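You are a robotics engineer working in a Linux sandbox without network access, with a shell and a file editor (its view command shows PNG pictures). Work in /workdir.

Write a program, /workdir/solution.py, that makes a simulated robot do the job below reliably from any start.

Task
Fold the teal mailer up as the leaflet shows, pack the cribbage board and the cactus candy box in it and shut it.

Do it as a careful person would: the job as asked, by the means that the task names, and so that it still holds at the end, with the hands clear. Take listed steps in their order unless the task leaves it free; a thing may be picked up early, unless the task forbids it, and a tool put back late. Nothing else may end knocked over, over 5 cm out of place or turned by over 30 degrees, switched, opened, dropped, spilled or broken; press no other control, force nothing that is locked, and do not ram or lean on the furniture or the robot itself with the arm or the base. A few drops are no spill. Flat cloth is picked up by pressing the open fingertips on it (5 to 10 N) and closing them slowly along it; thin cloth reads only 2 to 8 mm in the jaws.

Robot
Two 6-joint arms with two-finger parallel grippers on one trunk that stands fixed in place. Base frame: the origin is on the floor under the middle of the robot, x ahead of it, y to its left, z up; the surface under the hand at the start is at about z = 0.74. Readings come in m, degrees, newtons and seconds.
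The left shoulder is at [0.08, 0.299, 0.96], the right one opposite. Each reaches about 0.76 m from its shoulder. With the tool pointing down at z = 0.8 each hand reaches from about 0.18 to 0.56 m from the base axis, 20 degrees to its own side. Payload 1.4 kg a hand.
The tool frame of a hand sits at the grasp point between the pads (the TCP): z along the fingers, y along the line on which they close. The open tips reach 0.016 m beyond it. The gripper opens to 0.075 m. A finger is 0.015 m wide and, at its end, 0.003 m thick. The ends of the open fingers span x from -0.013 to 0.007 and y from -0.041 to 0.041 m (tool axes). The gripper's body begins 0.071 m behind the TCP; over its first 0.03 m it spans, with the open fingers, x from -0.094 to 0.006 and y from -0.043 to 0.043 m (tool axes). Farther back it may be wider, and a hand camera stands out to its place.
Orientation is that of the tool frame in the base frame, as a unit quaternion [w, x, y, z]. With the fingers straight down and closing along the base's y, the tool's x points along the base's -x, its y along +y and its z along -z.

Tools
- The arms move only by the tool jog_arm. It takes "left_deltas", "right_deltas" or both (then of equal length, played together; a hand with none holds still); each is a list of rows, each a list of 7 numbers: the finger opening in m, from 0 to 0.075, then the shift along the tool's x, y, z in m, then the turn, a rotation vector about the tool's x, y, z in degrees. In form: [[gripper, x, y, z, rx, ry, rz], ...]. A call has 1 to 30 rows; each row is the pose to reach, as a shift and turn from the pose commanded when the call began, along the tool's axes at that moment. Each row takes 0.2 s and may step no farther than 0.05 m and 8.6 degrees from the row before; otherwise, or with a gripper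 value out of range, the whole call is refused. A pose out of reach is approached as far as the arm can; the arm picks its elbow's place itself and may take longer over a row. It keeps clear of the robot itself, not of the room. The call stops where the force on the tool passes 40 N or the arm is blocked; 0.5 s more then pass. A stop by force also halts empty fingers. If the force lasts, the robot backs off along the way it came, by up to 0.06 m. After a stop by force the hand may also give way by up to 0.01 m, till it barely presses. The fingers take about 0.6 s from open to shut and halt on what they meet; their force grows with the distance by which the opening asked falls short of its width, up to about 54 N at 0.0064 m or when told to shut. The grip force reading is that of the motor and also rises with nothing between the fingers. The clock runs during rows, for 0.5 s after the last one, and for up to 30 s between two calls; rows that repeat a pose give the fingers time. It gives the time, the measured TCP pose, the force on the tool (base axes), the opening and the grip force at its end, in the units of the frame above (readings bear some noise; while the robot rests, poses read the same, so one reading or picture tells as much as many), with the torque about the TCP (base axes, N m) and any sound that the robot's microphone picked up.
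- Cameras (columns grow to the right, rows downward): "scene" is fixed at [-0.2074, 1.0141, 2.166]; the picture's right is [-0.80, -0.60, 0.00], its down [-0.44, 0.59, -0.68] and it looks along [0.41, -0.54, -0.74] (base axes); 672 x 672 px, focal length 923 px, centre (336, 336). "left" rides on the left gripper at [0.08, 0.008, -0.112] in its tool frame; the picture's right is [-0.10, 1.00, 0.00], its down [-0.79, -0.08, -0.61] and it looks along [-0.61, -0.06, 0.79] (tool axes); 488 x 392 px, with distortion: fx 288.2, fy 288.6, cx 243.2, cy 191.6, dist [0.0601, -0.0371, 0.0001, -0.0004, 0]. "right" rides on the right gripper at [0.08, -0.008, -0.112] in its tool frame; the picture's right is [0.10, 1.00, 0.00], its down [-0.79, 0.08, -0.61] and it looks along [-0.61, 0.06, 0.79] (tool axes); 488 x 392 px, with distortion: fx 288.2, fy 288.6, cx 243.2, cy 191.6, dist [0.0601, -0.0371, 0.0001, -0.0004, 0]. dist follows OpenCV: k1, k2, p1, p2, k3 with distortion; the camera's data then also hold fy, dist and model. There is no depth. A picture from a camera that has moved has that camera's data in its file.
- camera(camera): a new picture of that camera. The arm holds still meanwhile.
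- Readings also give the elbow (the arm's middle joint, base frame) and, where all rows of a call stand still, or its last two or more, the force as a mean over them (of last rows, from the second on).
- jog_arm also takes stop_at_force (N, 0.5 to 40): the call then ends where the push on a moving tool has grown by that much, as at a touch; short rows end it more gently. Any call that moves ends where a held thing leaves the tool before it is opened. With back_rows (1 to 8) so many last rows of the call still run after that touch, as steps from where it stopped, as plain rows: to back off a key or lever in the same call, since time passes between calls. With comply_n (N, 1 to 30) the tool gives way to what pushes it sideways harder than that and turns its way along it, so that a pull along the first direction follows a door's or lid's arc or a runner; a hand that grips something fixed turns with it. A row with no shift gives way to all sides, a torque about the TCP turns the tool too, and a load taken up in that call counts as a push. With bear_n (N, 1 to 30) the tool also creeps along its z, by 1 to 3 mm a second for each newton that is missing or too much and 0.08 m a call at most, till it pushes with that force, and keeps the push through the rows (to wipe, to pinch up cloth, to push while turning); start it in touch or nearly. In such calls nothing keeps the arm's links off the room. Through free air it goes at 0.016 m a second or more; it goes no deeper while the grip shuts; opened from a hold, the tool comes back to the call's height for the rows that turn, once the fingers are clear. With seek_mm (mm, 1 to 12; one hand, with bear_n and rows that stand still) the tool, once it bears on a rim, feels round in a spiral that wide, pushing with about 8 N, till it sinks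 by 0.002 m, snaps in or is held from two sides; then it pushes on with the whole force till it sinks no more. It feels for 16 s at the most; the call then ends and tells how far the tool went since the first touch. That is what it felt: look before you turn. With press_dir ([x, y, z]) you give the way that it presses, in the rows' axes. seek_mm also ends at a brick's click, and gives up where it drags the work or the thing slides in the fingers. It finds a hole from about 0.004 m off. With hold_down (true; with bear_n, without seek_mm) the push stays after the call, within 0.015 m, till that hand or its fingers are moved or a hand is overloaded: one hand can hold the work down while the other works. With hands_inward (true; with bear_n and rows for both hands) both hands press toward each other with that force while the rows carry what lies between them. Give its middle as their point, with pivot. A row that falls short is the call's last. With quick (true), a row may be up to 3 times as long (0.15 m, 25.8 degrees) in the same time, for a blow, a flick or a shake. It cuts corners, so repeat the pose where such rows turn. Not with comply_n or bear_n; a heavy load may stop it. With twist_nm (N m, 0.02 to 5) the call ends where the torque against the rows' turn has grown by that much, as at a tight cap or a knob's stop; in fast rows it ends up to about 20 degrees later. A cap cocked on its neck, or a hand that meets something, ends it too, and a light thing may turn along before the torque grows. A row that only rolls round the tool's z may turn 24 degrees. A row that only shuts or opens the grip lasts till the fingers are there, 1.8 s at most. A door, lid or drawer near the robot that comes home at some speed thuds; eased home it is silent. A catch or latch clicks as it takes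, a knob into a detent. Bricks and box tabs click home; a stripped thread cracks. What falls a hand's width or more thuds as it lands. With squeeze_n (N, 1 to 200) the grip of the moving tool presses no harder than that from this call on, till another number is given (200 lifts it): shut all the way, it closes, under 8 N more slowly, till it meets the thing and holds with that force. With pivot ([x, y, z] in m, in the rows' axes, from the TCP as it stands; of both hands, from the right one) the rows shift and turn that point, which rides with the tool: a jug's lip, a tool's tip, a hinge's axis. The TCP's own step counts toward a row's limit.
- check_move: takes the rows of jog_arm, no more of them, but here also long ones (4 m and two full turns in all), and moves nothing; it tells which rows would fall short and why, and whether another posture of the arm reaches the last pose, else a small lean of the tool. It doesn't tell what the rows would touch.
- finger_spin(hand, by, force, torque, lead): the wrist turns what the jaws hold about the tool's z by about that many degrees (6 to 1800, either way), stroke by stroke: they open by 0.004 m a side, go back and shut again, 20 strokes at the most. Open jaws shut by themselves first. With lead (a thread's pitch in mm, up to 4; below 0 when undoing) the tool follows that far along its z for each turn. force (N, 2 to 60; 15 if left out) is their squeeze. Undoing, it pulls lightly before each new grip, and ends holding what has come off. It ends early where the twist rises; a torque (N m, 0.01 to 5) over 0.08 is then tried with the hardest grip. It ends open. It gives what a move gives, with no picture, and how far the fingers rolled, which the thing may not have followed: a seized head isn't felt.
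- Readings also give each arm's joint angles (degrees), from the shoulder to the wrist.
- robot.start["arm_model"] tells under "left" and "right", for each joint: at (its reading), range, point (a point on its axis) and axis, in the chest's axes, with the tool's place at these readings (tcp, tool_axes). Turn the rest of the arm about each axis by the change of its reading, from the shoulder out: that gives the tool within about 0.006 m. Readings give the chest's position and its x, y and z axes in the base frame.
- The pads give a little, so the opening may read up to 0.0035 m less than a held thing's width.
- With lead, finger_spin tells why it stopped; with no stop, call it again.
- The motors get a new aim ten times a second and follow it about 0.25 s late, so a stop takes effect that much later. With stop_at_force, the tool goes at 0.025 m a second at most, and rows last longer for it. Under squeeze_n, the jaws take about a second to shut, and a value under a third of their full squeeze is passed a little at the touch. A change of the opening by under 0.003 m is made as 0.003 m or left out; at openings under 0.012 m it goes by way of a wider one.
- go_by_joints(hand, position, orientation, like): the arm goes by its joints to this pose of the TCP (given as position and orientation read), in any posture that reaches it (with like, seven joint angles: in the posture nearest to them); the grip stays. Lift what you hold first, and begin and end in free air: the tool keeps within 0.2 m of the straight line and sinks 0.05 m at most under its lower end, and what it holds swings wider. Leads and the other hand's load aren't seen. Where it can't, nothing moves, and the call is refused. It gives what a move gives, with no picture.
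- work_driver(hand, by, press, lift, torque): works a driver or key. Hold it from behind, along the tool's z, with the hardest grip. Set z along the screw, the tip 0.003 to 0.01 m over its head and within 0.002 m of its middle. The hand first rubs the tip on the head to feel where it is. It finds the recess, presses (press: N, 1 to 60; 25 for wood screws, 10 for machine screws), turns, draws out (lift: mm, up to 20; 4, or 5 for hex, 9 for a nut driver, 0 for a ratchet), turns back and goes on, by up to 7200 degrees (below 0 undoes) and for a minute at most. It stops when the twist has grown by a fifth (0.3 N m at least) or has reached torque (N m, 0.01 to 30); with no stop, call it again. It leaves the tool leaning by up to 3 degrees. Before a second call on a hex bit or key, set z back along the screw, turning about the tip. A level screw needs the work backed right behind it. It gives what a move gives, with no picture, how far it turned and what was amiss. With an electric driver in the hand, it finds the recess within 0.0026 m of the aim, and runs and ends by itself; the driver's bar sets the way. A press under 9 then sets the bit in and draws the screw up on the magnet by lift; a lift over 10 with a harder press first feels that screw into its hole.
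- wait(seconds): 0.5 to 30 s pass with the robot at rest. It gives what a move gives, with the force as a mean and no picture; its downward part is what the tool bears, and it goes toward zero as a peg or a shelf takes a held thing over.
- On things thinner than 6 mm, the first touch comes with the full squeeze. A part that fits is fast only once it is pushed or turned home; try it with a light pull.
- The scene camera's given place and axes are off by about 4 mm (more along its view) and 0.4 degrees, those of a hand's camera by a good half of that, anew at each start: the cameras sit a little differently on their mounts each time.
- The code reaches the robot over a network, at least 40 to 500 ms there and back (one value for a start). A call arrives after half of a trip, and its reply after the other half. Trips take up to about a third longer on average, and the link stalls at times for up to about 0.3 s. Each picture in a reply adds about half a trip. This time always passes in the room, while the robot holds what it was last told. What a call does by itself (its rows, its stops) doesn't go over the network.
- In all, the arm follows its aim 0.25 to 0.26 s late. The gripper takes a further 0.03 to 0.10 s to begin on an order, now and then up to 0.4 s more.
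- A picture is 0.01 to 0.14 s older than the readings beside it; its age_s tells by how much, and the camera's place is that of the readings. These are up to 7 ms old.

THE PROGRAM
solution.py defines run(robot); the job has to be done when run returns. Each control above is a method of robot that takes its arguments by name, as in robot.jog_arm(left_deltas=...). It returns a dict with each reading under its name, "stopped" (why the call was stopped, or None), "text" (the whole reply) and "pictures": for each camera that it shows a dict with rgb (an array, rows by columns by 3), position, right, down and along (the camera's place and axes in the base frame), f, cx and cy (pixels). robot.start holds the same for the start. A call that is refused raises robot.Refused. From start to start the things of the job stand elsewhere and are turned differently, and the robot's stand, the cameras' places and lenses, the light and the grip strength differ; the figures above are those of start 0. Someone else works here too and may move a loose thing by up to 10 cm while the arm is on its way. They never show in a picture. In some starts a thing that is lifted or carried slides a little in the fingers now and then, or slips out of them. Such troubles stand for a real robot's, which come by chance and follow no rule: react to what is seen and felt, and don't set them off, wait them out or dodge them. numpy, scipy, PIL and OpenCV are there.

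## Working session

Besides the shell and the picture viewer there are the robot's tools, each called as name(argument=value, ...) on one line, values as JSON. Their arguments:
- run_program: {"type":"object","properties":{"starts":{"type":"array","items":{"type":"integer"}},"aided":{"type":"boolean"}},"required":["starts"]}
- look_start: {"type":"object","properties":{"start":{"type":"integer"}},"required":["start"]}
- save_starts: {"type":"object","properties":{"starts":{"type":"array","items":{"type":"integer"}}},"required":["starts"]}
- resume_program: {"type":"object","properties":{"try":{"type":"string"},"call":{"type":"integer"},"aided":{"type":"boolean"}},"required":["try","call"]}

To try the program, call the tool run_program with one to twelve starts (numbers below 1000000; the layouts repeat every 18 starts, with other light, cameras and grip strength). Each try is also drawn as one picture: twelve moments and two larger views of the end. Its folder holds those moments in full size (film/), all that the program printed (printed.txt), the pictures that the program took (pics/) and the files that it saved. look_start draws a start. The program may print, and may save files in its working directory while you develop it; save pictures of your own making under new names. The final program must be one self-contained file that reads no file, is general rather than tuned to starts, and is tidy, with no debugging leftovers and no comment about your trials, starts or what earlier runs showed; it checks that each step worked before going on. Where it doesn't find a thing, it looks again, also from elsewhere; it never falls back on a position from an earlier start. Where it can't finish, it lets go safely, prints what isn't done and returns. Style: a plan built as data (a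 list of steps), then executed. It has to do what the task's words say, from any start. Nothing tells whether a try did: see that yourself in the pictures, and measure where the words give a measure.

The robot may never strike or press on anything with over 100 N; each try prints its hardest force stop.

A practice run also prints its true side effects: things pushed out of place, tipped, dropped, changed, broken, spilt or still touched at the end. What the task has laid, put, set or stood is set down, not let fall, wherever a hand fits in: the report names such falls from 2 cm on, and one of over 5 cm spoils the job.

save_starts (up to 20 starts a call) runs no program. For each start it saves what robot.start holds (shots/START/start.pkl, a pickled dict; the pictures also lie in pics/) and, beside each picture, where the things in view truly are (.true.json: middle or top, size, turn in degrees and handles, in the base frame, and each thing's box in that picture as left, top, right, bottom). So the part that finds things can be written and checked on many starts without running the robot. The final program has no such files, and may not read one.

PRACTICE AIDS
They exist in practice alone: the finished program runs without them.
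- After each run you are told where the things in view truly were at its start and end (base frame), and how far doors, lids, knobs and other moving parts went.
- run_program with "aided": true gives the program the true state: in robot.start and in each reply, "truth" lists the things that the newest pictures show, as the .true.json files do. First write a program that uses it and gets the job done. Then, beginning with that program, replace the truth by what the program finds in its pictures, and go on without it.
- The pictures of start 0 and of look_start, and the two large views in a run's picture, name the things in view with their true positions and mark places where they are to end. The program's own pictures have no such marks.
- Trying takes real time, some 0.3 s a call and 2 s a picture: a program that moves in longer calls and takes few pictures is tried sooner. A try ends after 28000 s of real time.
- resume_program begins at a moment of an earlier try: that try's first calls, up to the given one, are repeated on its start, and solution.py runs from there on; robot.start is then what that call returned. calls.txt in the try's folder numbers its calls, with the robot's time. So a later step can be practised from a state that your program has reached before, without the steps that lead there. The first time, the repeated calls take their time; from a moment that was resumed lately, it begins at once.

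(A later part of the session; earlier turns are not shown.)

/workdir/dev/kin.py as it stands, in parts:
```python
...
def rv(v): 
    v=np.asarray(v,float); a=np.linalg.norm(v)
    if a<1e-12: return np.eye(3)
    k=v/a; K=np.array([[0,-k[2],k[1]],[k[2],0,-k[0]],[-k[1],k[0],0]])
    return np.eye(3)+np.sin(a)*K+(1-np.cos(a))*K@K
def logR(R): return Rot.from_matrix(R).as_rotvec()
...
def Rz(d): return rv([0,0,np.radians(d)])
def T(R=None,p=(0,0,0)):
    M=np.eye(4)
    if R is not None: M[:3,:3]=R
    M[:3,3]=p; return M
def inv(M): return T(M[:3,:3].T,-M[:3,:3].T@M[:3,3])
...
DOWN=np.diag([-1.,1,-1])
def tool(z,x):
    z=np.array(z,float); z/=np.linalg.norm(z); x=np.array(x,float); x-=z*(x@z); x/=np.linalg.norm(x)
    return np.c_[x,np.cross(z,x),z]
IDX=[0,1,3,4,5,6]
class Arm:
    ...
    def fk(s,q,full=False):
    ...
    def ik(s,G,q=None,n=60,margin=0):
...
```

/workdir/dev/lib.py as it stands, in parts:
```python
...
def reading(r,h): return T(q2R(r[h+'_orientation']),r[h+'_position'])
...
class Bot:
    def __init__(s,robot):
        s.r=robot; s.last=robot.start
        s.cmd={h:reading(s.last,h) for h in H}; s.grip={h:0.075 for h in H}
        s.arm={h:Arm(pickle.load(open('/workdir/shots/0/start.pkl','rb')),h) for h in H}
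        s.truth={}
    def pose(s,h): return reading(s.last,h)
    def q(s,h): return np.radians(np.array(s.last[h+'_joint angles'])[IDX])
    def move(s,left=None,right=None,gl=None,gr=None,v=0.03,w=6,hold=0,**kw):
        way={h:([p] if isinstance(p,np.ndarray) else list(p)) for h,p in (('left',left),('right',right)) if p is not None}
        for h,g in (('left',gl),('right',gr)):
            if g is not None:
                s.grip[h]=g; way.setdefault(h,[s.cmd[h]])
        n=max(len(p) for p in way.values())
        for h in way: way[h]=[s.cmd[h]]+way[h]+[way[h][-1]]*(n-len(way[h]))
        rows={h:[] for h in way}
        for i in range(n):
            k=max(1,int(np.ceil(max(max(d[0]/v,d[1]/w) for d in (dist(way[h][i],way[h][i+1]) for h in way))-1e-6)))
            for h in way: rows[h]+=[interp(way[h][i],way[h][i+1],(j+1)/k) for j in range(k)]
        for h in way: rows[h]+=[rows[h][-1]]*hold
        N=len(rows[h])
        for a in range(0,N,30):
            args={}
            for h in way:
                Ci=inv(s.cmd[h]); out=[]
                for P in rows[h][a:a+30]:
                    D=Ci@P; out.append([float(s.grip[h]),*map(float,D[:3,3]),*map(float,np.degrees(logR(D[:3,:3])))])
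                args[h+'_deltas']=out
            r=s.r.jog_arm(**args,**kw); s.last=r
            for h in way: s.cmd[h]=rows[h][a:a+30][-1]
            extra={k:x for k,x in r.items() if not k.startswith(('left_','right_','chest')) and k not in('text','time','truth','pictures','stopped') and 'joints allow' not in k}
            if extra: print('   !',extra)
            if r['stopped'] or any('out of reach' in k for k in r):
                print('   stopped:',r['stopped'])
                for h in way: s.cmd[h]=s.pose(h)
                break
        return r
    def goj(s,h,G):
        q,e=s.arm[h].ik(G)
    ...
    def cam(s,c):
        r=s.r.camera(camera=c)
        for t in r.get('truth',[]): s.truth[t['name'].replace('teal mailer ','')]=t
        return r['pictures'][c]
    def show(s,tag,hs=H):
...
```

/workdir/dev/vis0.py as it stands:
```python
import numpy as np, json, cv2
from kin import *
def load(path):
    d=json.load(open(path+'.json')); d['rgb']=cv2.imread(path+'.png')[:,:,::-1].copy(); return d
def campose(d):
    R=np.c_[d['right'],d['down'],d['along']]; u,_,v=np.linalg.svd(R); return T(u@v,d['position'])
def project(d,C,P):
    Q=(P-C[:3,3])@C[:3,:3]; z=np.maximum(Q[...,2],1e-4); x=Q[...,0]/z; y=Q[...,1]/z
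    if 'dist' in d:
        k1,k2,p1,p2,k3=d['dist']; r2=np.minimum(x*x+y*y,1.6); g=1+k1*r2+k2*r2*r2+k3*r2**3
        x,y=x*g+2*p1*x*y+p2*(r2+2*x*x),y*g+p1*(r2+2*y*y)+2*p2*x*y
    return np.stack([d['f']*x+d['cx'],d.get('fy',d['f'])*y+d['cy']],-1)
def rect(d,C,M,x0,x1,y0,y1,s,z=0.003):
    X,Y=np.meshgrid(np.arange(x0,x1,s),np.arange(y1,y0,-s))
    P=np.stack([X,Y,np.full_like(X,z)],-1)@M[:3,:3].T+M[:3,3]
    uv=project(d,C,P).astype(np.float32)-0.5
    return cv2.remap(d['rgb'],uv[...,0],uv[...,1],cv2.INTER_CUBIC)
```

View /workdir/pics/m.png

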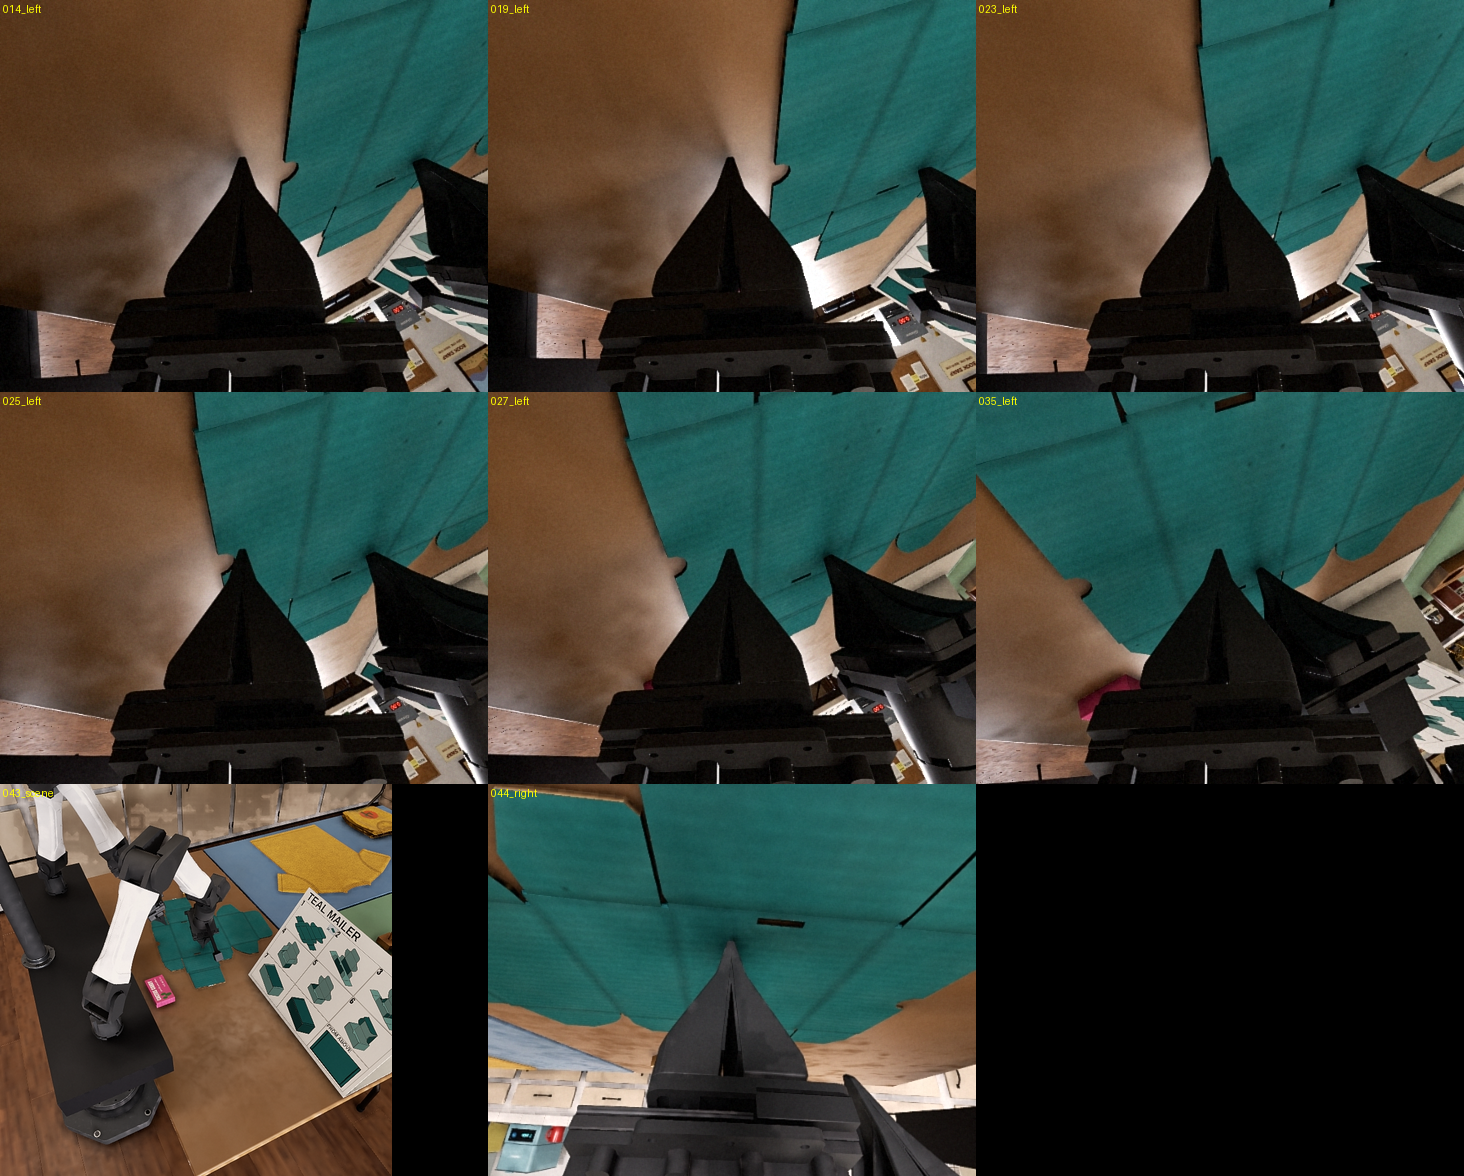

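```bash
cd /workdir; cat > dev/card.py <<'E'
import numpy as np, cv2
from kin import *
from vis0 import project, campose, load
from scipy.ndimage import map_coordinates
TH=0.003
def sym(half): return half+[(-x,y) for x,y in half[::-1]]
def symy(half): return half+[(x,-y) for x,y in half[::-1]]
def build(outl):
    P={}
    def add(n,par,piv,ax,poly): P[n]=dict(parent=par,piv=np.array([*piv,1.5])/1000,ax=np.array([*ax,0.]),poly=np.array(poly,float)/1000)
    add('base',None,(0,0),(1,0),sym([(88.3,-51.5),(88.3,51.5)]))
    add('fw','base',(0,-51.5),(-1,0),outl['fw'])
    add('bw','base',(0,51.5),(1,0),outl['bw'])
    add('l','bw',(0,114.6),(1,0),outl['l'])
    add('tf','l',(0,214),(1,0),outl['tf'])
    for s,c in((1,'r'),(-1,'l')):
        m=lambda poly,t=1:[(s*x,t*y) for x,y in poly][::s*t]
        add(c+'fe','fw',(s*85,0),(0,-s),m(outl['ear'],-1))
        add(c+'be','bw',(s*85,0),(0,-s),m(outl['ear']))
        add(c+'ow','base',(s*88.3,0),(0,-s),m(outl['ow']))
        add(c+'wt',c+'ow',(s*151.3,0),(0,-s),m(outl['wt']))
        add(c+'iw',c+'wt',(s*158.1,0),(0,-s),m(outl['iw']))
        add(c+'lw','l',(s*77.3,0),(0,-s),m(outl['lw']))
    return P
OUT=dict(fw=sym([(85,-114.5),(85,-51.5)]),bw=sym([(85,51.5),(85,114.6)]),l=sym([(77.3,114.6),(77.3,214)]),
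 tf=sym([(73,214),(73,252),(67,266),(53,272)]),
 ear=[(85,54.5),(126,54.5),(130,58),(130,98),(107,112),(85,112)],
 ow=symy([(88.3,-52),(151.3,-52)]),wt=symy([(151.3,-48),(158.1,-48)]),iw=symy([(158.1,-48),(219.5,-45.5)]),
 lw=[(77.3,118),(97,125),(117,143),(131,162),(131,193),(77.3,208)])
PAN=build(OUT)
def frames(ang,PAN=None):
    PAN=PAN or globals()['PAN']
    F={}
    for n,p in PAN.items():
        if p['parent'] is None: F[n]=np.eye(4); continue
        R=rv(p['ax']*np.radians(ang.get(n,0.))); F[n]=F[p['parent']]@T(R,p['piv']-R@p['piv'])
    return F
def inside(poly,q,m=0):
    e=np.roll(poly,-1,0)-poly; n=np.c_[e[:,1],-e[:,0]]; n/=np.linalg.norm(n,axis=1)[:,None]
    return (q@n.T-(poly*n).sum(1)<m).all(-1)
def flat_edges(PAN,step=0.004):
    pts=[];nr=[];own=[]
    for n,p in PAN.items():
        poly=p['poly']
        for k,(a,b) in enumerate(zip(poly,np.roll(poly,-1,0))):
            L=np.linalg.norm(b-a); t=(b-a)/L; nn=np.array([t[1],-t[0]]); N=max(1,int(L/step))
            for j in range(N):
                q=a+t*L*(j+.5)/N
                if any(inside(o['poly'],q+nn*0.005) for o in PAN.values()): continue
                if n=='fw' and abs(q[0])<.014: continue
                if n[1:]=='iw' and abs(q[1])<.011: continue
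                pts.append(q);nr.append(nn);own.append((n,k))
    return np.array(pts),np.array(nr),own
def teal(rgb):
    f=rgb.astype(np.float32); return (f[...,1]+f[...,2])/2-f[...,0]
def fit_flat(d,C,M,ranges=(25,15,8,4,3,2),show=False,PAN=PAN):
    """C: camera pose in base; returns camera pose in mailer frame"""
    pts,nr,own=flat_edges(PAN); P=np.c_[pts,np.full(len(pts),TH)]; N=np.c_[nr,np.zeros(len(nr))]
    X0=inv(M)@C; X=X0.copy(); f=d['rgb'].astype(np.float32); te=teal(d['rgb']); val=f.max(2); h,w=te.shape
    rel=te/(val+10)
    for rg in ranges:
        uv=project(d,X,P); tg=project(d,X,P+np.cross([0,0,1],N)*1e-3)-uv; n=np.c_[tg[:,1],-tg[:,0]]; n/=np.linalg.norm(n,axis=1)[:,None]+1e-12
        n*=np.sign(((project(d,X,P+N*1e-3)-uv)*n).sum(1))[:,None]
        s=np.arange(-rg-3,rg+3.1,.5); S=uv[:,None]+n[:,None]*s[None,:,None]-.5
        samp=lambda im:map_coordinates(im,[S[...,1],S[...,0]],order=1,cval=np.nan)
        r=samp(rel); g=samp(np.maximum(te,0))
        sc=g[:,:-4]-g[:,4:]; sc=sc[:,4:-4]
        ok=(r[:,:-12]>.2)&(r[:,12:]<.1)
        sc=np.nan_to_num(sc); j=np.where(ok,sc,0).argmax(1); i=np.arange(len(j)); good=ok[i,j]&(j>0)&(j<sc.shape[1]-1)
        good&=((P-X[:3,3])@X[:3,2]>0.03)
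        out=np.nanmin(np.stack([r[i,np.minimum(j+k,r.shape[1]-1)] for k in (12,14,16,18,20,24)]),0); good&=out<-.12
        j=np.clip(j,1,sc.shape[1]-2); a,b,c=sc[i,j-1],sc[i,j],sc[i,j+1]
        off=s[j+6]+.5*np.clip(.5*(a-c)/np.minimum(a-2*b+c,-1e-6),-1,1)
        tgt=uv+n*off[:,None]
        for it in range(4):
            res=lambda Y:((project(d,Y,P[good])-tgt[good])*n[good]).sum(1)
            e=res(X); up=lambda v:X@T(rv(v[3:]),v[:3])
            J=np.array([(res(up(np.eye(6)[k]*1e-5))-e)/1e-5 for k in range(6)]).T
            W=1/(1+(e/max(rg/4,.5))**2)
            D=inv(X0)@X; x=np.r_[D[:3,3],logR(D[:3,:3])]; Pr=np.diag(1/np.array([.015]*3+[.06]*3)**2)
            X=up(-np.linalg.solve(J.T@(J*W[:,None])+Pr,J.T@(W*e)+Pr@x))
    e=res(X)
    return X,dict(n=int(good.sum()),rms=float(np.sqrt(np.median(e**2))),tgt=tgt,good=good,own=own,P=P,N=N)
def backproj(d,X,uv,z=TH):
    K=np.array([[d['f'],0,d['cx']],[0,d.get('fy',d['f']),d['cy']],[0,0,1]])
    q=cv2.undistortPoints(np.array(uv,float).reshape(-1,1,2),K,np.array(d.get('dist',np.zeros(5)),float)).reshape(-1,2)
    r=np.c_[q,np.ones(len(q))]@X[:3,:3].T
    return X[:3,3]+r*((z-X[2,3])/r[:,2])[:,None]
E
cat > /tmp/t.py <<'E'
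import sys,glob; sys.path.insert(0,'/workdir/dev')
from card import *
from vis0 import rect
import warnings; warnings.simplefilter('ignore')
M=T(Rz(-79.7),[0.438,0.17,0.74])
acc=0;wt=0
for n in ['002_left','005_left','007_left','010_left','012_left','024_left']:
    d=load('/workdir/runs/003_start0/pics/'+n)
    X,i=fit_flat(d,campose(d),M); D=M@X@inv(campose(d))
    print(n,i['n'],i['rms'],((M@X)[:3,3]-d['position']).round(4),np.degrees(logR(D[:3,:3])).round(2))
    for sg in(1,-1):
        s=0.00025
        Xg,Yg=np.meshgrid(np.arange(0,.23,s),np.arange(.28,-.12,-s)); P=np.stack([sg*Xg,Yg,np.full_like(Xg,TH)],-1)
        uv=project(d,X,P).astype(np.float32)-.5
        im=cv2.remap(d['rgb'],uv[...,0],uv[...,1],cv2.INTER_CUBIC).astype(float)
        dark=cv2.morphologyEx((d['rgb'].max(2)<62).astype(np.uint8),cv2.MORPH_OPEN,np.ones((7,7))); dark[280:]=1
        ok=cv2.remap(1-cv2.dilate(dark,np.ones((15,15))),uv[...,0],uv[...,1],cv2.INTER_NEAREST)
        w=ok*(.2/np.linalg.norm(P-X[:3,3],axis=2))**8
        acc=acc+im*w[...,None];wt=wt+w
im=(acc/(wt[...,None]+1e-12)).clip(0,255).astype(np.uint8)
for p in PAN.values():
    q=np.c_[p['poly'][:,0]/s,(.28-p['poly'][:,1])/s]
    cv2.polylines(im,[(q*16).astype(np.int32)],True,(255,0,0),1,cv2.LINE_AA,4)
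cv2.imwrite('/workdir/pics/m.png',im[:,:,::-1])
E
python3 /tmp/t.py
```

```text
002_left 236 0.32573073945586684 [0.0037 0.0039 0.0002] [0.17 1.13 1.13]
005_left 128 0.3727022642545902 [0.0069 0.0018 0.0034] [-0.65  1.72  1.07]
007_left 119 0.49909995146106856 [ 0.0095 -0.001   0.0066] [0.48 2.64 2.06]
010_left 86 0.41340479204295427 [-0.001  -0.0017  0.0012] [0.33 5.2  1.44]
012_left 94 0.2843484132171605 [ 0.0085 -0.0022  0.0044] [0.95 2.12 1.52]
024_left 236 0.29983148069082893 [ 0.0059 -0.0004  0.0022] [0.96 1.47 0.95]
```

View /workdir/pics/m.png

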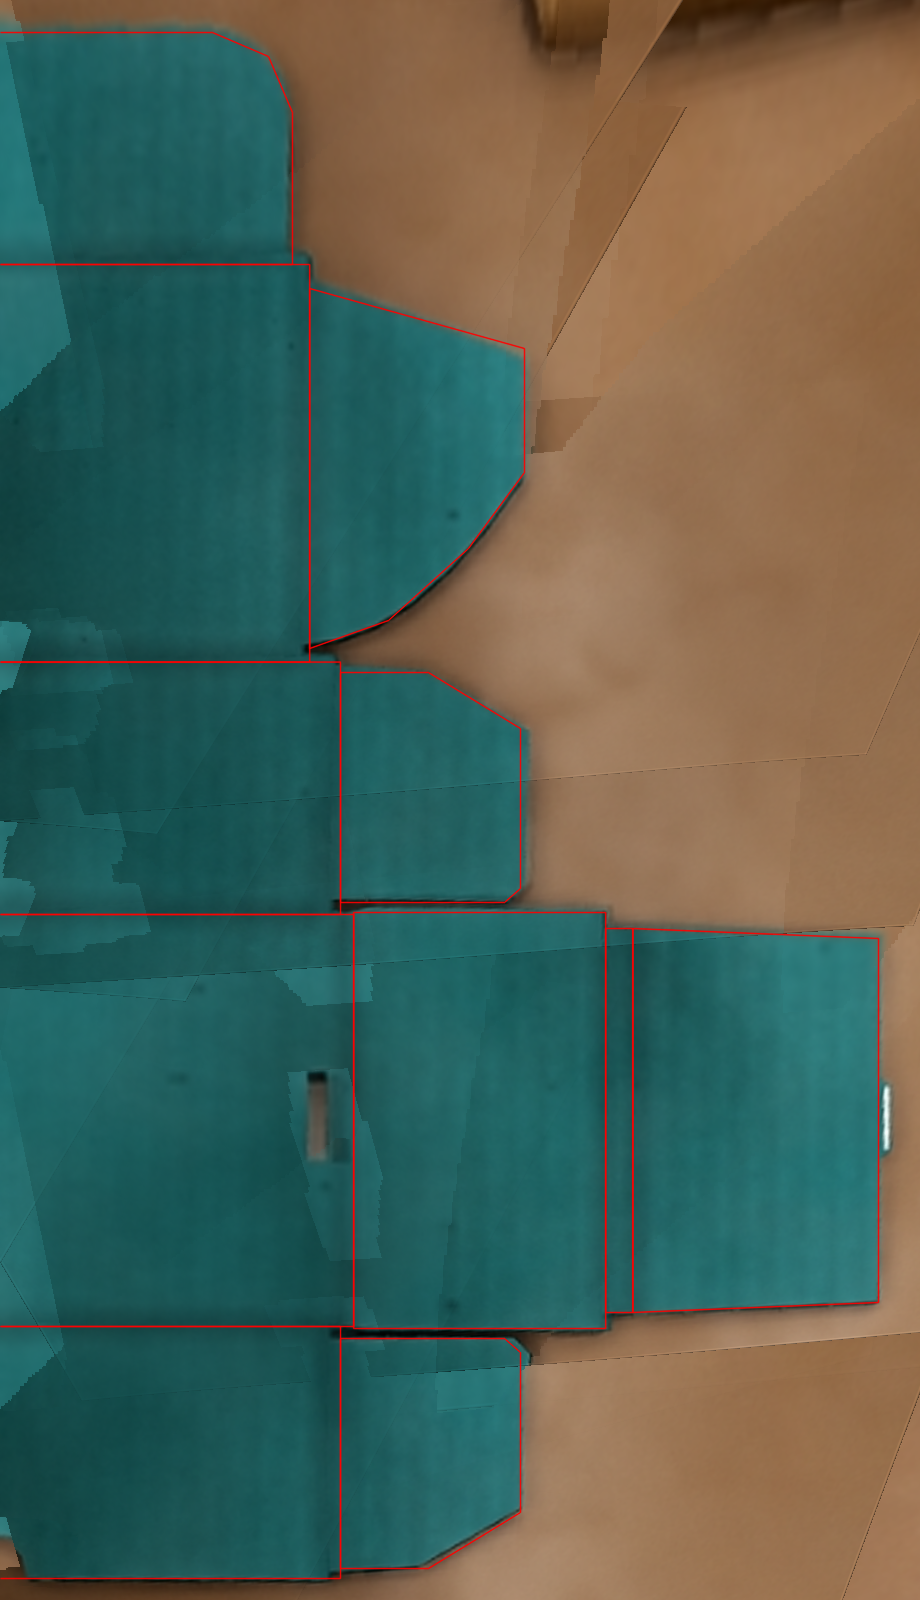

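```bash
cd /workdir; python3 - <<'E'
s=open('dev/lib.py').read()
s=s.replace("""        s.truth={}
""","""        s.truth={}; s.log=[]
    def rec(s,kind,**k):
        s.log.append(dict(kind=kind,cmd={h:s.cmd[h].copy() for h in H},r={a:b for a,b in s.last.items() if a not in('pictures','text','arm_model')},**k))
    def save(s): pickle.dump(s.log,open('log.pkl','wb'))
""")
s=s.replace("""                for h in way: s.cmd[h]=s.pose(h)
                break
""","""                for h in way: s.cmd[h]=s.pose(h)
                s.rec('stop'); break
            s.rec('move')
""")
s=s.replace("""        return r['pictures'][c]""","""        s.rec('cam',cam=c,pic=r['pictures'][c]); return r['pictures'][c]""")
open('dev/lib.py','w').write(s)
E
cat > solution.py <<'E'
import sys; sys.path.insert(0,'/workdir/dev')
from lib import *
def run(robot):
    b=Bot(robot); rng=np.random.default_rng(1)
    t={x['name']:x for x in robot.start['truth']}['teal mailer']
    M=b.M=T(Rz(t['yaw']),[*t['centre'][:2],0.74])
    def P(p,z,x):  # fingertip pose, mailer frame, mm
        return M@T(tool(z,x),np.array(p)/1000)@T(None,[0,0,-0.016])
    park={'left':T(DOWN,[.3,.42,.95]),'right':T(DOWN,[.3,-.42,.95])}
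    b.move(**park,gl=0,gr=0)
    for h,s in(('left',-1),('right',1)):
        n=0
        while n<22:
            p=(s*rng.uniform(0,170),rng.uniform(-70,90),rng.uniform(30,200)); a=rng.uniform(-20,110)
            G=P(p,(-s*rng.uniform(-.1,.7),rng.uniform(-.3,.3),-1),(s*np.sin(np.radians(a)),-np.cos(np.radians(a)),0))
            q,e=b.arm[h].ik(G,margin=5)
            if e>1e-4: continue
            n+=1
            b.move(**{h:G},hold=1); b.cam(h)
            if n%4==0:
                for d in([4,0,0],[4,0,0],[-4,0,0],[-4,0,0],[-4,0,0],[0,0,4],[0,0,4],[0,0,-4],[0,0,-4],[0,0,-4]):
                    G=T(None,np.array(d)/1000)@G; b.move(**{h:G})
                b.cam(h)
        z=(-s*.4,0,-1);x=(s,0,0)
        b.move(**{h:P((s*110,0,60),z,x)})
        for zz in(20,10,5,0,-5,-10,-15,-20,-10,0,10,20):
            b.move(**{h:P((s*110,0,zz),z,x)},hold=2)
            if zz in(10,-10,-20): b.cam(h)
        b.move(**{h:P((s*110,0,150),z,x)}); b.move(**{h:park[h]})
    b.save()
E
```

```text
(no output)
```

run_program(starts=[14], aided=true)

```text
start 14: the program ran to its end; ended at 304 s after 239 calls; force stops 0; side effects: none; picture: runs/006_start14/film.png
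truly, at the start (base frame, m): teal mailer middle [0.421, 0.043, 0.741], turned -109.0 degrees; cribbage board middle [0.648, 0.306, 0.748], turned -80.0 degrees; teal mailer inside top [0.425, 0.042, 0.743], turned -109.0 degrees; cactus candy box middle [0.542, -0.253, 0.749], turned -55.0 degrees; teal mailer left front ear middle [0.38, 0.172, 0.741], turned to -0.0 degrees (shut 90.0, open 0.0); teal mailer front wall middle [0.343, 0.071, 0.741], turned to 0.0 degrees (shut 90.0, open 0.0); teal mailer left outer wall middle [0.461, 0.156, 0.741], turned to -0.0 degrees (shut 90.0, open 0.0); teal mailer left wall top middle [0.473, 0.189, 0.741], turned to -0.0 degrees (shut 90.0, open 0.0); teal mailer right front ear middle [0.309, -0.031, 0.741], turned to -0.0 degrees (shut 90.0, open 0.0); teal mailer left inner wall middle [0.484, 0.221, 0.741], turned to -0.0 degrees (shut 90.0, open 0.0); teal mailer left back ear middle [0.534, 0.117, 0.741], turned to 0.0 degrees (shut 90.0, open 0.0); teal mailer right outer wall middle [0.381, -0.07, 0.741], turned to -0.0 degrees (shut 90.0, open 0.0); teal mailer right inner wall middle [0.358, -0.135, 0.741], turned to -0.0 degrees (shut 90.0, open 0.0); teal mailer back wall middle [0.5, 0.015, 0.741], turned to -0.0 degrees (shut 90.0, open 0.0); teal mailer right wall top middle [0.37, -0.103, 0.741], turned to -0.0 degrees (shut 90.0, open 0.0); teal mailer right back ear middle [0.462, -0.085, 0.741], turned to 0.0 degrees (shut 90.0, open 0.0)
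truly, at the end (base frame, m): teal mailer middle [0.421, 0.043, 0.742], turned -109.0 degrees; cribbage board middle [0.648, 0.306, 0.748], turned -80.0 degrees; cactus candy box middle [0.542, -0.253, 0.749], turned -55.0 degrees; teal mailer left front ear middle [0.38, 0.172, 0.742], turned to 0.0 degrees (shut 90.0, open 0.0); teal mailer left inner wall middle [0.484, 0.221, 0.742], turned to -0.0 degrees (shut 90.0, open 0.0); teal mailer right inner wall middle [0.358, -0.135, 0.742], turned to -0.0 degrees (shut 90.0, open 0.0); teal mailer left wall top middle [0.473, 0.189, 0.742], turned to 0.1 degrees (shut 90.0, open 0.0); teal mailer left outer wall middle [0.461, 0.156, 0.742], turned to -0.0 degrees (shut 90.0, open 0.0); teal mailer right wall top middle [0.37, -0.103, 0.742], turned to 0.4 degrees (shut 90.0, open 0.0); teal mailer right outer wall middle [0.381, -0.07, 0.742], turned to -0.0 degrees (shut 90.0, open 0.0); teal mailer front wall middle [0.343, 0.071, 0.742], turned to 0.0 degrees (shut 90.0, open 0.0); teal mailer right back ear middle [0.462, -0.085, 0.742], turned to 0.0 degrees (shut 90.0, open 0.0); teal mailer right front ear middle [0.309, -0.031, 0.742], turned to 0.0 degrees (shut 90.0, open 0.0); teal mailer left back ear middle [0.534, 0.118, 0.742], turned to 0.0 degrees (shut 90.0, open 0.0); mailer leaflet middle [0.722, -0.321, 0.873], turned -89.0 degrees; teal mailer right lid wing middle [0.543, -0.106, 0.742], turned to 0.0 degrees (shut 90.0, open 0.0)
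truly, parts that move: teal mailer left front ear turns from 90 (shut) to 0 (open) degrees: -0 at the start, -0 to -0 on the way, 0 at the end; teal mailer front wall turns from 90 (shut) to 0 (open) degrees: 0 at the start, 0 to 0 on the way, 0 at the end; teal mailer left outer wall turns from 90 (shut) to 0 (open) degrees: -0 at the start, -0 to -0 on the way, -0 at the end; teal mailer left wall top turns from 90 (shut) to 0 (open) degrees: -0 at the start, -0 to 0.1 on the way, 0.1 at the end; teal mailer right front ear turns from 90 (shut) to 0 (open) degrees: -0 at the start, -0 to -0 on the way, 0 at the end; teal mailer left inner wall turns from 90 (shut) to 0 (open) degrees: -0 at the start, -0 to -0 on the way, -0 at the end; teal mailer left back ear turns from 90 (shut) to 0 (open) degrees: 0 at the start, 0 to 0 on the way, 0 at the end; teal mailer right outer wall turns from 90 (shut) to 0 (open) degrees: -0 at the start, -0 to -0 on the way, -0 at the end
   ! {'left hand out of reach, approached as far as the arm can': 'row 8 (row 8: joint 4 at its end (1 is at the shoulder); short by 0.006 m and 6.0 degrees)'}
   stopped: None
```

```bash
cd /workdir; cat > /tmp/t.py <<'E'
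import sys,glob; sys.path.insert(0,'/workdir/dev')
from lib import *
np.set_printoptions(precision=2,suppress=True,linewidth=220)
L=pickle.load(open(glob.glob('/workdir/runs/006*')[0]+'/log.pkl','rb'))
A={h:Arm(pickle.load(open('/workdir/shots/0/start.pkl','rb')),h) for h in H}
for h in ['right']:
    prev=None;k=0
    for e in L:
        if e['kind']=='cam': continue
        q=np.radians(np.array(e['r'][h+'_joint angles'])[IDX]); qc,_=A[h].ik(e['cmd'][h],q)
        qr,_=A[h].ik(reading(e['r'],h),q)
        if prev is not None and np.abs(qc-prev).max()>1e-4:
            k+=1
            M,J,_=A[h].fk(qr,True); tau=J.T@np.r_[e['r'][h+'_wrist_force'],e['r'][h+'_torque']]
            if k<34 or k>78: print('d',np.degrees(qc-prev).round(1),'e',np.degrees(qc-qr),'tau',tau,'z %.1f'%(1000*(reading(e['r'],h)@[0,0,.016,1])[2]-740))
        prev=qc
E
python3 /tmp/t.py
```

```text
d [ 47.8  52.5 -72.    6.3 -18.7  43.5] e [ 0.04  0.63  0.09  0.5  -0.66  0.31] tau [ 0.68  0.41  0.65  0.67 -0.14 -0.04] z 164.0
d [  1.6 -19.5  69.9 -58.6  -9.1  -9. ] e [ 0.11 -0.99  1.18 -0.5  -0.62 -0.57] tau [-0.39 -0.4  -0.63 -0.32  0.12  0.02] z 29.5
d [ 11.2   7.3 -27.   49.   24.9 -53. ] e [ 0.23  0.68 -0.36  0.27  0.44 -0.38] tau [-0.01 -0.1  -0.08 -0.02  0.03 -0.01] z 68.5
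d [-11.2 -46.4  42.7 -28.  -13.7  34.5] e [-0.25 -0.93  1.01 -0.96 -0.7   0.5 ] tau [-0.17  0.03 -0.63 -0.53  0.09 -0.08] z 172.9
d [-0.3  0.8 -0.8  0.1 -0.1 -0.3] e [-0.23 -0.04 -0.1  -0.66 -0.5   0.25] tau [ 0.18 -0.16  0.02  0.15 -0.1   0.02] z 172.5
d [-0.3  0.8 -0.9  0.1 -0.1 -0.3] e [-0.25  0.53 -0.36 -0.44 -0.53 -0.06] tau [-0.04  0.14  0.41  0.28  0.03  0.04] z 174.5
d [ 0.3 -0.8  0.9 -0.1  0.1  0.3] e [-0.18 -0.21  0.5  -0.59 -0.46  0.14] tau [-0.23 -0.08 -0.33 -0.25  0.1  -0.01] z 174.8
d [ 0.3 -0.8  0.8 -0.1  0.1  0.3] e [ 0.01 -0.59  0.41 -0.64 -0.31  0.35] tau [ 0.1  -0.18 -0.5  -0.32 -0.06 -0.02] z 172.3
d [ 0.3 -0.8  0.8 -0.1  0.1  0.3] e [ 0.22 -0.55  0.44 -0.64 -0.27  0.41] tau [-0.15 -0.25 -0.62 -0.36  0.06 -0.02] z 172.8
d [ 0.  -0.2 -0.7  0.9  0.   0. ] e [ 0.03 -0.45 -0.31  0.18 -0.24  0.31] tau [-0.18  0.07  0.13  0.07  0.11 -0.06] z 174.2
d [-0.  -0.2 -0.7  0.9 -0.   0. ] e [ 0.08 -0.48 -0.66  0.34 -0.19  0.27] tau [ 0.13  0.06  0.09  0.03 -0.03 -0.03] z 176.4
d [ 0.   0.2  0.7 -0.9  0.  -0. ] e [ 0.03 -0.41  0.18 -0.55 -0.21  0.22] tau [-0.04 -0.17 -0.16 -0.02  0.01 -0.03] z 176.3
d [ 0.   0.2  0.7 -0.9  0.   0. ] e [ 0.06 -0.06  0.51 -0.66 -0.16  0.31] tau [-0.01 -0.15 -0.16 -0.03 -0.   -0.04] z 175.8
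d [ 0.   0.2  0.7 -0.9  0.   0. ] e [ 0.    0.19  0.35 -0.62 -0.21  0.24] tau [ 0.15 -0.15 -0.47 -0.3  -0.08 -0.02] z 172.4
d [  3.5  54.4 -52.2  13.8   8.6  18.9] e [ 0.21  1.81 -2.43  1.63  0.66  0.74] tau [-0.14  0.33  0.54  0.36  0.1  -0.05] z 39.0
d [  8.1 -27.   29.4 -20.2  -4.   20.9] e [ 0.25 -1.06  0.96 -0.93 -0.12  0.67] tau [-0.03 -0.76 -0.96 -0.48 -0.05  0.08] z 121.1
d [-24.3   2.6  -4.4  18.3 -15.4 -15. ] e [-0.23  1.03 -1.04  0.74 -0.77 -0.54] tau [ 0.15  0.49  0.59  0.24  0.08 -0.02] z 133.6
d [ 20.1  26.6 -49.5  15.5  19.6 -44.5] e [ 0.11  0.91 -0.89  0.53  0.45 -0.27] tau [ 0.37  0.63  0.9   0.76 -0.12  0.07] z 125.9
d [-0.2  1.7 -3.2  1.5 -0.1 -0.2] e [-0.06  0.77 -0.65  0.44  0.44 -0.19] tau [-0.15  0.46  0.6   0.51  0.04  0.02] z 125.8
d [-0.2  1.9 -3.7  1.8 -0.1 -0.2] e [-0.08  1.3  -1.66  1.05  0.42 -0.31] tau [ 0.23  0.99  1.15  0.92 -0.09  0.12] z 126.0
d [ 0.2 -1.9  3.7 -1.8  0.1  0.2] e [-0.05 -0.81  0.02 -0.42  0.33 -0.05] tau [-0.08 -0.64 -1.08 -1.05 -0.01 -0.08] z 114.4
d [ 0.2 -1.7  3.2 -1.5  0.1  0.2] e [ 0.1  -1.04  0.39 -0.46  0.39  0.24] tau [-0.75 -0.53 -0.73 -0.63  0.24 -0.14] z 114.2
d [ 0.3 -1.5  2.8 -1.4  0.1  0.2] e [ 0.08 -0.99  0.23 -0.36  0.41  0.38] tau [-0.17 -0.47 -0.63 -0.5   0.04 -0.06] z 114.0
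d [ 0.   0.1 -1.1  1.   0.   0. ] e [ 0.05 -0.71 -1.03  0.62  0.4   0.35] tau [-0.15  1.01  0.88  0.45  0.06  0.03] z 114.8
d [ 0.   0.2 -1.2  1.   0.   0. ] e [ 0.04 -0.44 -1.68  1.12  0.39  0.33] tau [ 0.29  0.23  0.29  0.23 -0.09  0.01] z 118.2
d [-0.  -0.2  1.2 -1.  -0.  -0. ] e [-0.02 -0.79  0.18 -0.28  0.25  0.28] tau [-0.35  0.24  0.19  0.09  0.11 -0.03] z 119.5
d [-0.  -0.1  1.1 -1.  -0.  -0. ] e [ 0.   -1.26  1.53 -1.03  0.36  0.28] tau [ 0.02 -0.48 -0.55 -0.39 -0.06 -0.03] z 117.7
d [ 0.  -0.1  1.1 -1.   0.   0. ] e [ 0.01 -1.13  0.56 -0.65  0.4   0.32] tau [-0.13 -0.1  -0.47 -0.53  0.04 -0.05] z 110.2
d [16.9 -1.1 -3.9 15.1 21.3 40.5] e [ 0.18  0.72 -0.18  0.51  0.69  0.64] tau [ 0.09 -0.19  0.06  0.22 -0.04 -0.03] z 149.3
d [ -2.1 -13.4  43.4 -42.4  -5.2   2.3] e [-0.18 -0.99  0.67 -0.53 -0.46  0.53] tau [ 0.45 -0.01 -0.01 -0.01 -0.13  0.01] z 57.8
d [-35.2 -12.8   4.3  20.8 -43.4 -66.6] e [ 0.01  1.29 -0.91  0.3  -0.63 -0.16] tau [ 0.16  0.14  0.58  0.44 -0.04  0.06] z 147.9
d [ 25.6  37.1 -45.3  13.8  24.8  50.9] e [ 0.12  0.64 -0.14 -0.07  0.52  0.68] tau [-0.25  0.5   0.86  0.78  0.1  -0.03] z 50.7
d [-0.3  1.4 -2.8  1.4 -0.  -0.3] e [-0.07  0.84 -0.79  0.66  0.55  0.46] tau [ 0.02  0.36  0.64  0.59 -0.02 -0.  ] z 49.5
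d [ 0.   0.8  0.1 -0.9  0.   0. ] e [-0.21  2.9   0.5  -2.93 -0.2   0.2 ] tau [-0.12 -3.48 -1.33  0.26 -0.03  0.03] z 9.1
d [ 0.   0.8  0.1 -0.9  0.   0. ] e [-0.06  3.64  0.62 -3.8   0.06  0.21] tau [ 0.03 -4.01 -1.37  0.41 -0.11  0.09] z 8.9
d [ 0.   0.8  0.1 -0.9  0.   0. ] e [-0.05  4.37  0.58 -4.37  0.15  0.03] tau [-0.09 -5.05 -1.65  0.57 -0.12  0.11] z 8.2
d [-0.  -1.6 -0.2  1.8 -0.  -0. ] e [-0.01  2.81  0.64 -2.99  0.16  0.08] tau [-0.39 -4.35 -1.53  0.39 -0.    0.07] z 9.1
d [-0.  -1.5 -0.3  1.8 -0.  -0. ] e [ 0.14  1.49  0.26 -1.18  0.31  0.09] tau [ 0.06 -2.62 -0.87  0.24 -0.09  0.09] z 10.2
d [-0.  -1.5 -0.4  1.9 -0.  -0. ] e [ 0.07  0.14 -0.08  0.5   0.3   0.12] tau [ 0.02 -1.12 -0.54 -0.01 -0.01  0.01] z 11.1
d [ 0.  -1.4 -0.4  1.9  0.   0. ] e [ 0.05 -0.96 -0.39  0.16  0.24  0.12] tau [-0.06  0.18 -0.01 -0.11 -0.01  0.  ] z 12.3
d [ -0.  -12.9 -13.6  26.5  -0.    0. ] e [ 0.29 -0.73 -0.62  0.35  0.33  0.39] tau [0.07 0.56 0.64 0.24 0.02 0.01] z 142.4
d [-56.9 -12.7   5.9  24.5  12.9  12.1] e [-0.19  0.4  -0.67  0.52  0.6   0.73] tau [-0.05  0.2   0.49  0.28  0.02 -0.01] z 192.7
```

```bash
cd /workdir; cat >> dev/card.py <<'E'
NOM={'fw':(0,-82.7),'bw':(0,83.4),'l':(0,164.6),'tf':(0,242.1),'rfe':(107.55,-81.5),'rbe':(107.55,81.6),'row':(120,0),'rwt':(154.9,0),'riw':(188.8,0),'rlw':(100.3,164.2)}
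for _k in list(NOM):
    if _k[0]=='r': NOM['l'+_k[1:]]=(-NOM[_k][0],NOM[_k][1])
def short(n): return ''.join(w[0] for w in n.replace('teal mailer ','').split())
def truthM(tr):
    """true pose of the flat blank from the parts' centres"""
    A=[];B=[]
    for t in tr:
        if t['name']=='teal mailer': A.append((0,0));B.append(t['centre'][:2]);y=t['yaw']
        elif 'now' in t and abs(t['now'])<2: A.append(NOM[short(t['name'])]);B.append(t['centre'][:2])
    A=np.array(A)/1000;B=np.array(B); a=(A-A.mean(0))@[1,1j];b=(B-B.mean(0))@[1,1j]
    th=np.degrees(np.angle((b*a.conj()).sum())) if len(A)>2 else y
    R=Rz(th); return T(R,[*(B.mean(0)-R[:2,:2]@A.mean(0)),0.74])
E
cat > /tmp/t.py <<'E'
import sys,glob; sys.path.insert(0,'/workdir/dev')
from lib import *
from card import *
import card
import warnings; warnings.simplefilter('ignore')
np.set_printoptions(precision=2,suppress=True,linewidth=220)
L=pickle.load(open(glob.glob('/workdir/runs/006*')[0]+'/log.pkl','rb'))
M=truthM(L[0]['r']['truth']); print(M)
pics=[(e['pic'],M) for e in L if e['kind']=='cam']
M0=truthM(json.load(open('/workdir/shots/0/pics/000_left.true.json'))['things'])
pics+=[(load('/workdir/runs/003_start0/pics/'+n),M0) for n in ['002_left','005_left','007_left','010_left','012_left','024_left']]
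fits=[]
for d,M in pics:
    X,i=fit_flat(d,campose(d),M)
    if i['n']>50 and i['rms']<.8: fits.append((d,X,i))
print(len(fits),len(pics))
# bundle adjust: per-edge offsets at both ends
from scipy.optimize import least_squares
key=lambda n,k:(n,k)
import collections
canon=[]
for d,X,i in fits:
    out=[]
    for (n,k),p in zip(i['own'],i['P']):
        poly=PAN[n]['poly']; a,b=poly[k],poly[(k+1)%len(poly)]
        f=lambda v:(round(abs(v[0])*1000,1),round((abs(v[1]) if n[1:] in('fe','be','ow','iw','wt') else v[1])*1000,1))
        a_,b_=f(a),f(b); t=np.linalg.norm(p[:2]-a)/np.linalg.norm(b-a)
        nm={'fe':'ear','be':'ear'}.get(n[1:],n[1:] if len(n)==3 else n)
        if a_>b_: a_,b_,t=b_,a_,1-t
        out.append(((nm,a_,b_),t if a_!=b_ else .5))
    canon.append(out)
keys=sorted({c for o in canon for c,_ in o}); ki={k:j for j,k in enumerate(keys)}
nE=len(keys)*2+1; nC=len(fits); rows=[];rhs=[]
for ci,(d,X,i) in enumerate(fits):
    g=i['good']; P=i['P'][g];N=i['N'][g]; uv=project(d,X,P)
    tg=project(d,X,P+np.cross([0,0,1],N)*1e-3)-uv; n=np.c_[tg[:,1],-tg[:,0]]; n/=np.linalg.norm(n,axis=1)[:,None]
    dn=((project(d,X,P+N*1e-3)-uv)*n).sum(1); n*=np.sign(dn)[:,None]; dn=abs(dn)
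    e=((i['tgt'][g]-uv)*n).sum(1)
    J=np.array([((project(d,X@T(rv(v[3:]),v[:3]),P)-uv)*n).sum(1)/1e-5 for v in np.eye(6)*1e-5]).T
    A=np.zeros((len(P),nE+6*nC)); A[:,nE+6*ci:nE+6*ci+6]=J
    for r,(c,t) in enumerate([c for c,k in zip(canon[ci],g) if k]):
        A[r,2*ki[c]]=dn[r]*(1-t);A[r,2*ki[c]+1]=dn[r]*t
    A[:,nE-1]=1
    rows.append(A);rhs.append(e)
A=np.vstack(rows);e=np.concatenate(rhs); W=np.ones(len(e))
for it in range(6):
    x=np.linalg.solve(A.T@(A*W[:,None])+np.diag([.3]*nE+[1e2]*6*nC),A.T@(W*e)); r=e-A@x; W=1/(1+(r/.5)**2)
print('rms',np.median(abs(e)),np.median(abs(r)),'px bias',x[nE-1])
for k,j in ki.items(): print(k,x[2*j:2*j+2],int((A[:,2*j]!=0).sum()))
E
python3 /tmp/t.py
```

```text
[[-0.33  0.94  0.    0.42]
 [-0.94 -0.33  0.    0.04]
 [ 0.    0.    1.    0.74]
 [ 0.    0.    0.    1.  ]]
70 70
rms 0.27445261593394366 0.10822578332474786 px bias -0.3155157115133848
('bw', (np.float64(85.0), np.float64(51.5)), (np.float64(85.0), np.float64(114.6))) [0.06 1.82] 23
('bw', (np.float64(85.0), np.float64(114.6)), (np.float64(85.0), np.float64(114.6))) [-0.45 -0.45] 11
('ear', (np.float64(85.0), np.float64(112.0)), (np.float64(107.0), np.float64(112.0))) [ 0.66 -0.81] 659
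('ear', (np.float64(107.0), np.float64(112.0)), (np.float64(130.0), np.float64(98.0))) [-0.41  0.29] 690
('ear', (np.float64(126.0), np.float64(54.5)), (np.float64(130.0), np.float64(58.0))) [1.27 1.27] 37
('ear', (np.float64(130.0), np.float64(58.0)), (np.float64(130.0), np.float64(98.0))) [2.44 2.39] 1095
('fw', (np.float64(85.0), np.float64(-114.5)), (np.float64(85.0), np.float64(-114.5))) [0.18 0.18] 1254
('fw', (np.float64(85.0), np.float64(-114.5)), (np.float64(85.0), np.float64(-51.5))) [1.14 0.04] 22
('iw', (np.float64(158.1), np.float64(48.0)), (np.float64(219.5), np.float64(45.5))) [0.79 0.37] 1220
('iw', (np.float64(219.5), np.float64(45.5)), (np.float64(219.5), np.float64(45.5))) [0.02 0.02] 548
('l', (np.float64(77.3), np.float64(114.6)), (np.float64(77.3), np.float64(214.0))) [0.93 0.8 ] 101
('l', (np.float64(77.3), np.float64(214.0)), (np.float64(77.3), np.float64(214.0))) [0.24 0.24] 41
('lw', (np.float64(77.3), np.float64(118.0)), (np.float64(97.0), np.float64(125.0))) [2.66 1.57] 259
('lw', (np.float64(77.3), np.float64(208.0)), (np.float64(131.0), np.float64(193.0))) [ 0.18 -3.45] 818
('lw', (np.float64(97.0), np.float64(125.0)), (np.float64(117.0), np.float64(143.0))) [2.07 2.16] 439
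('lw', (np.float64(117.0), np.float64(143.0)), (np.float64(131.0), np.float64(162.0))) [1.66 1.5 ] 326
('lw', (np.float64(131.0), np.float64(162.0)), (np.float64(131.0), np.float64(193.0))) [ 0.28 -0.11] 414
('ow', (np.float64(88.3), np.float64(52.0)), (np.float64(151.3), np.float64(52.0))) [1.92 0.91] 472
('ow', (np.float64(151.3), np.float64(52.0)), (np.float64(151.3), np.float64(52.0))) [1.19 1.19] 56
('tf', (np.float64(53.0), np.float64(272.0)), (np.float64(53.0), np.float64(272.0))) [-0.39 -0.39] 834
('tf', (np.float64(53.0), np.float64(272.0)), (np.float64(67.0), np.float64(266.0))) [ 0.   -0.78] 141
('tf', (np.float64(67.0), np.float64(266.0)), (np.float64(73.0), np.float64(252.0))) [-0.56 -0.62] 117
('tf', (np.float64(73.0), np.float64(214.0)), (np.float64(73.0), np.float64(252.0))) [-0.28 -0.56] 521
('wt', (np.float64(151.3), np.float64(48.0)), (np.float64(158.1), np.float64(48.0))) [0.79 0.79] 91
```

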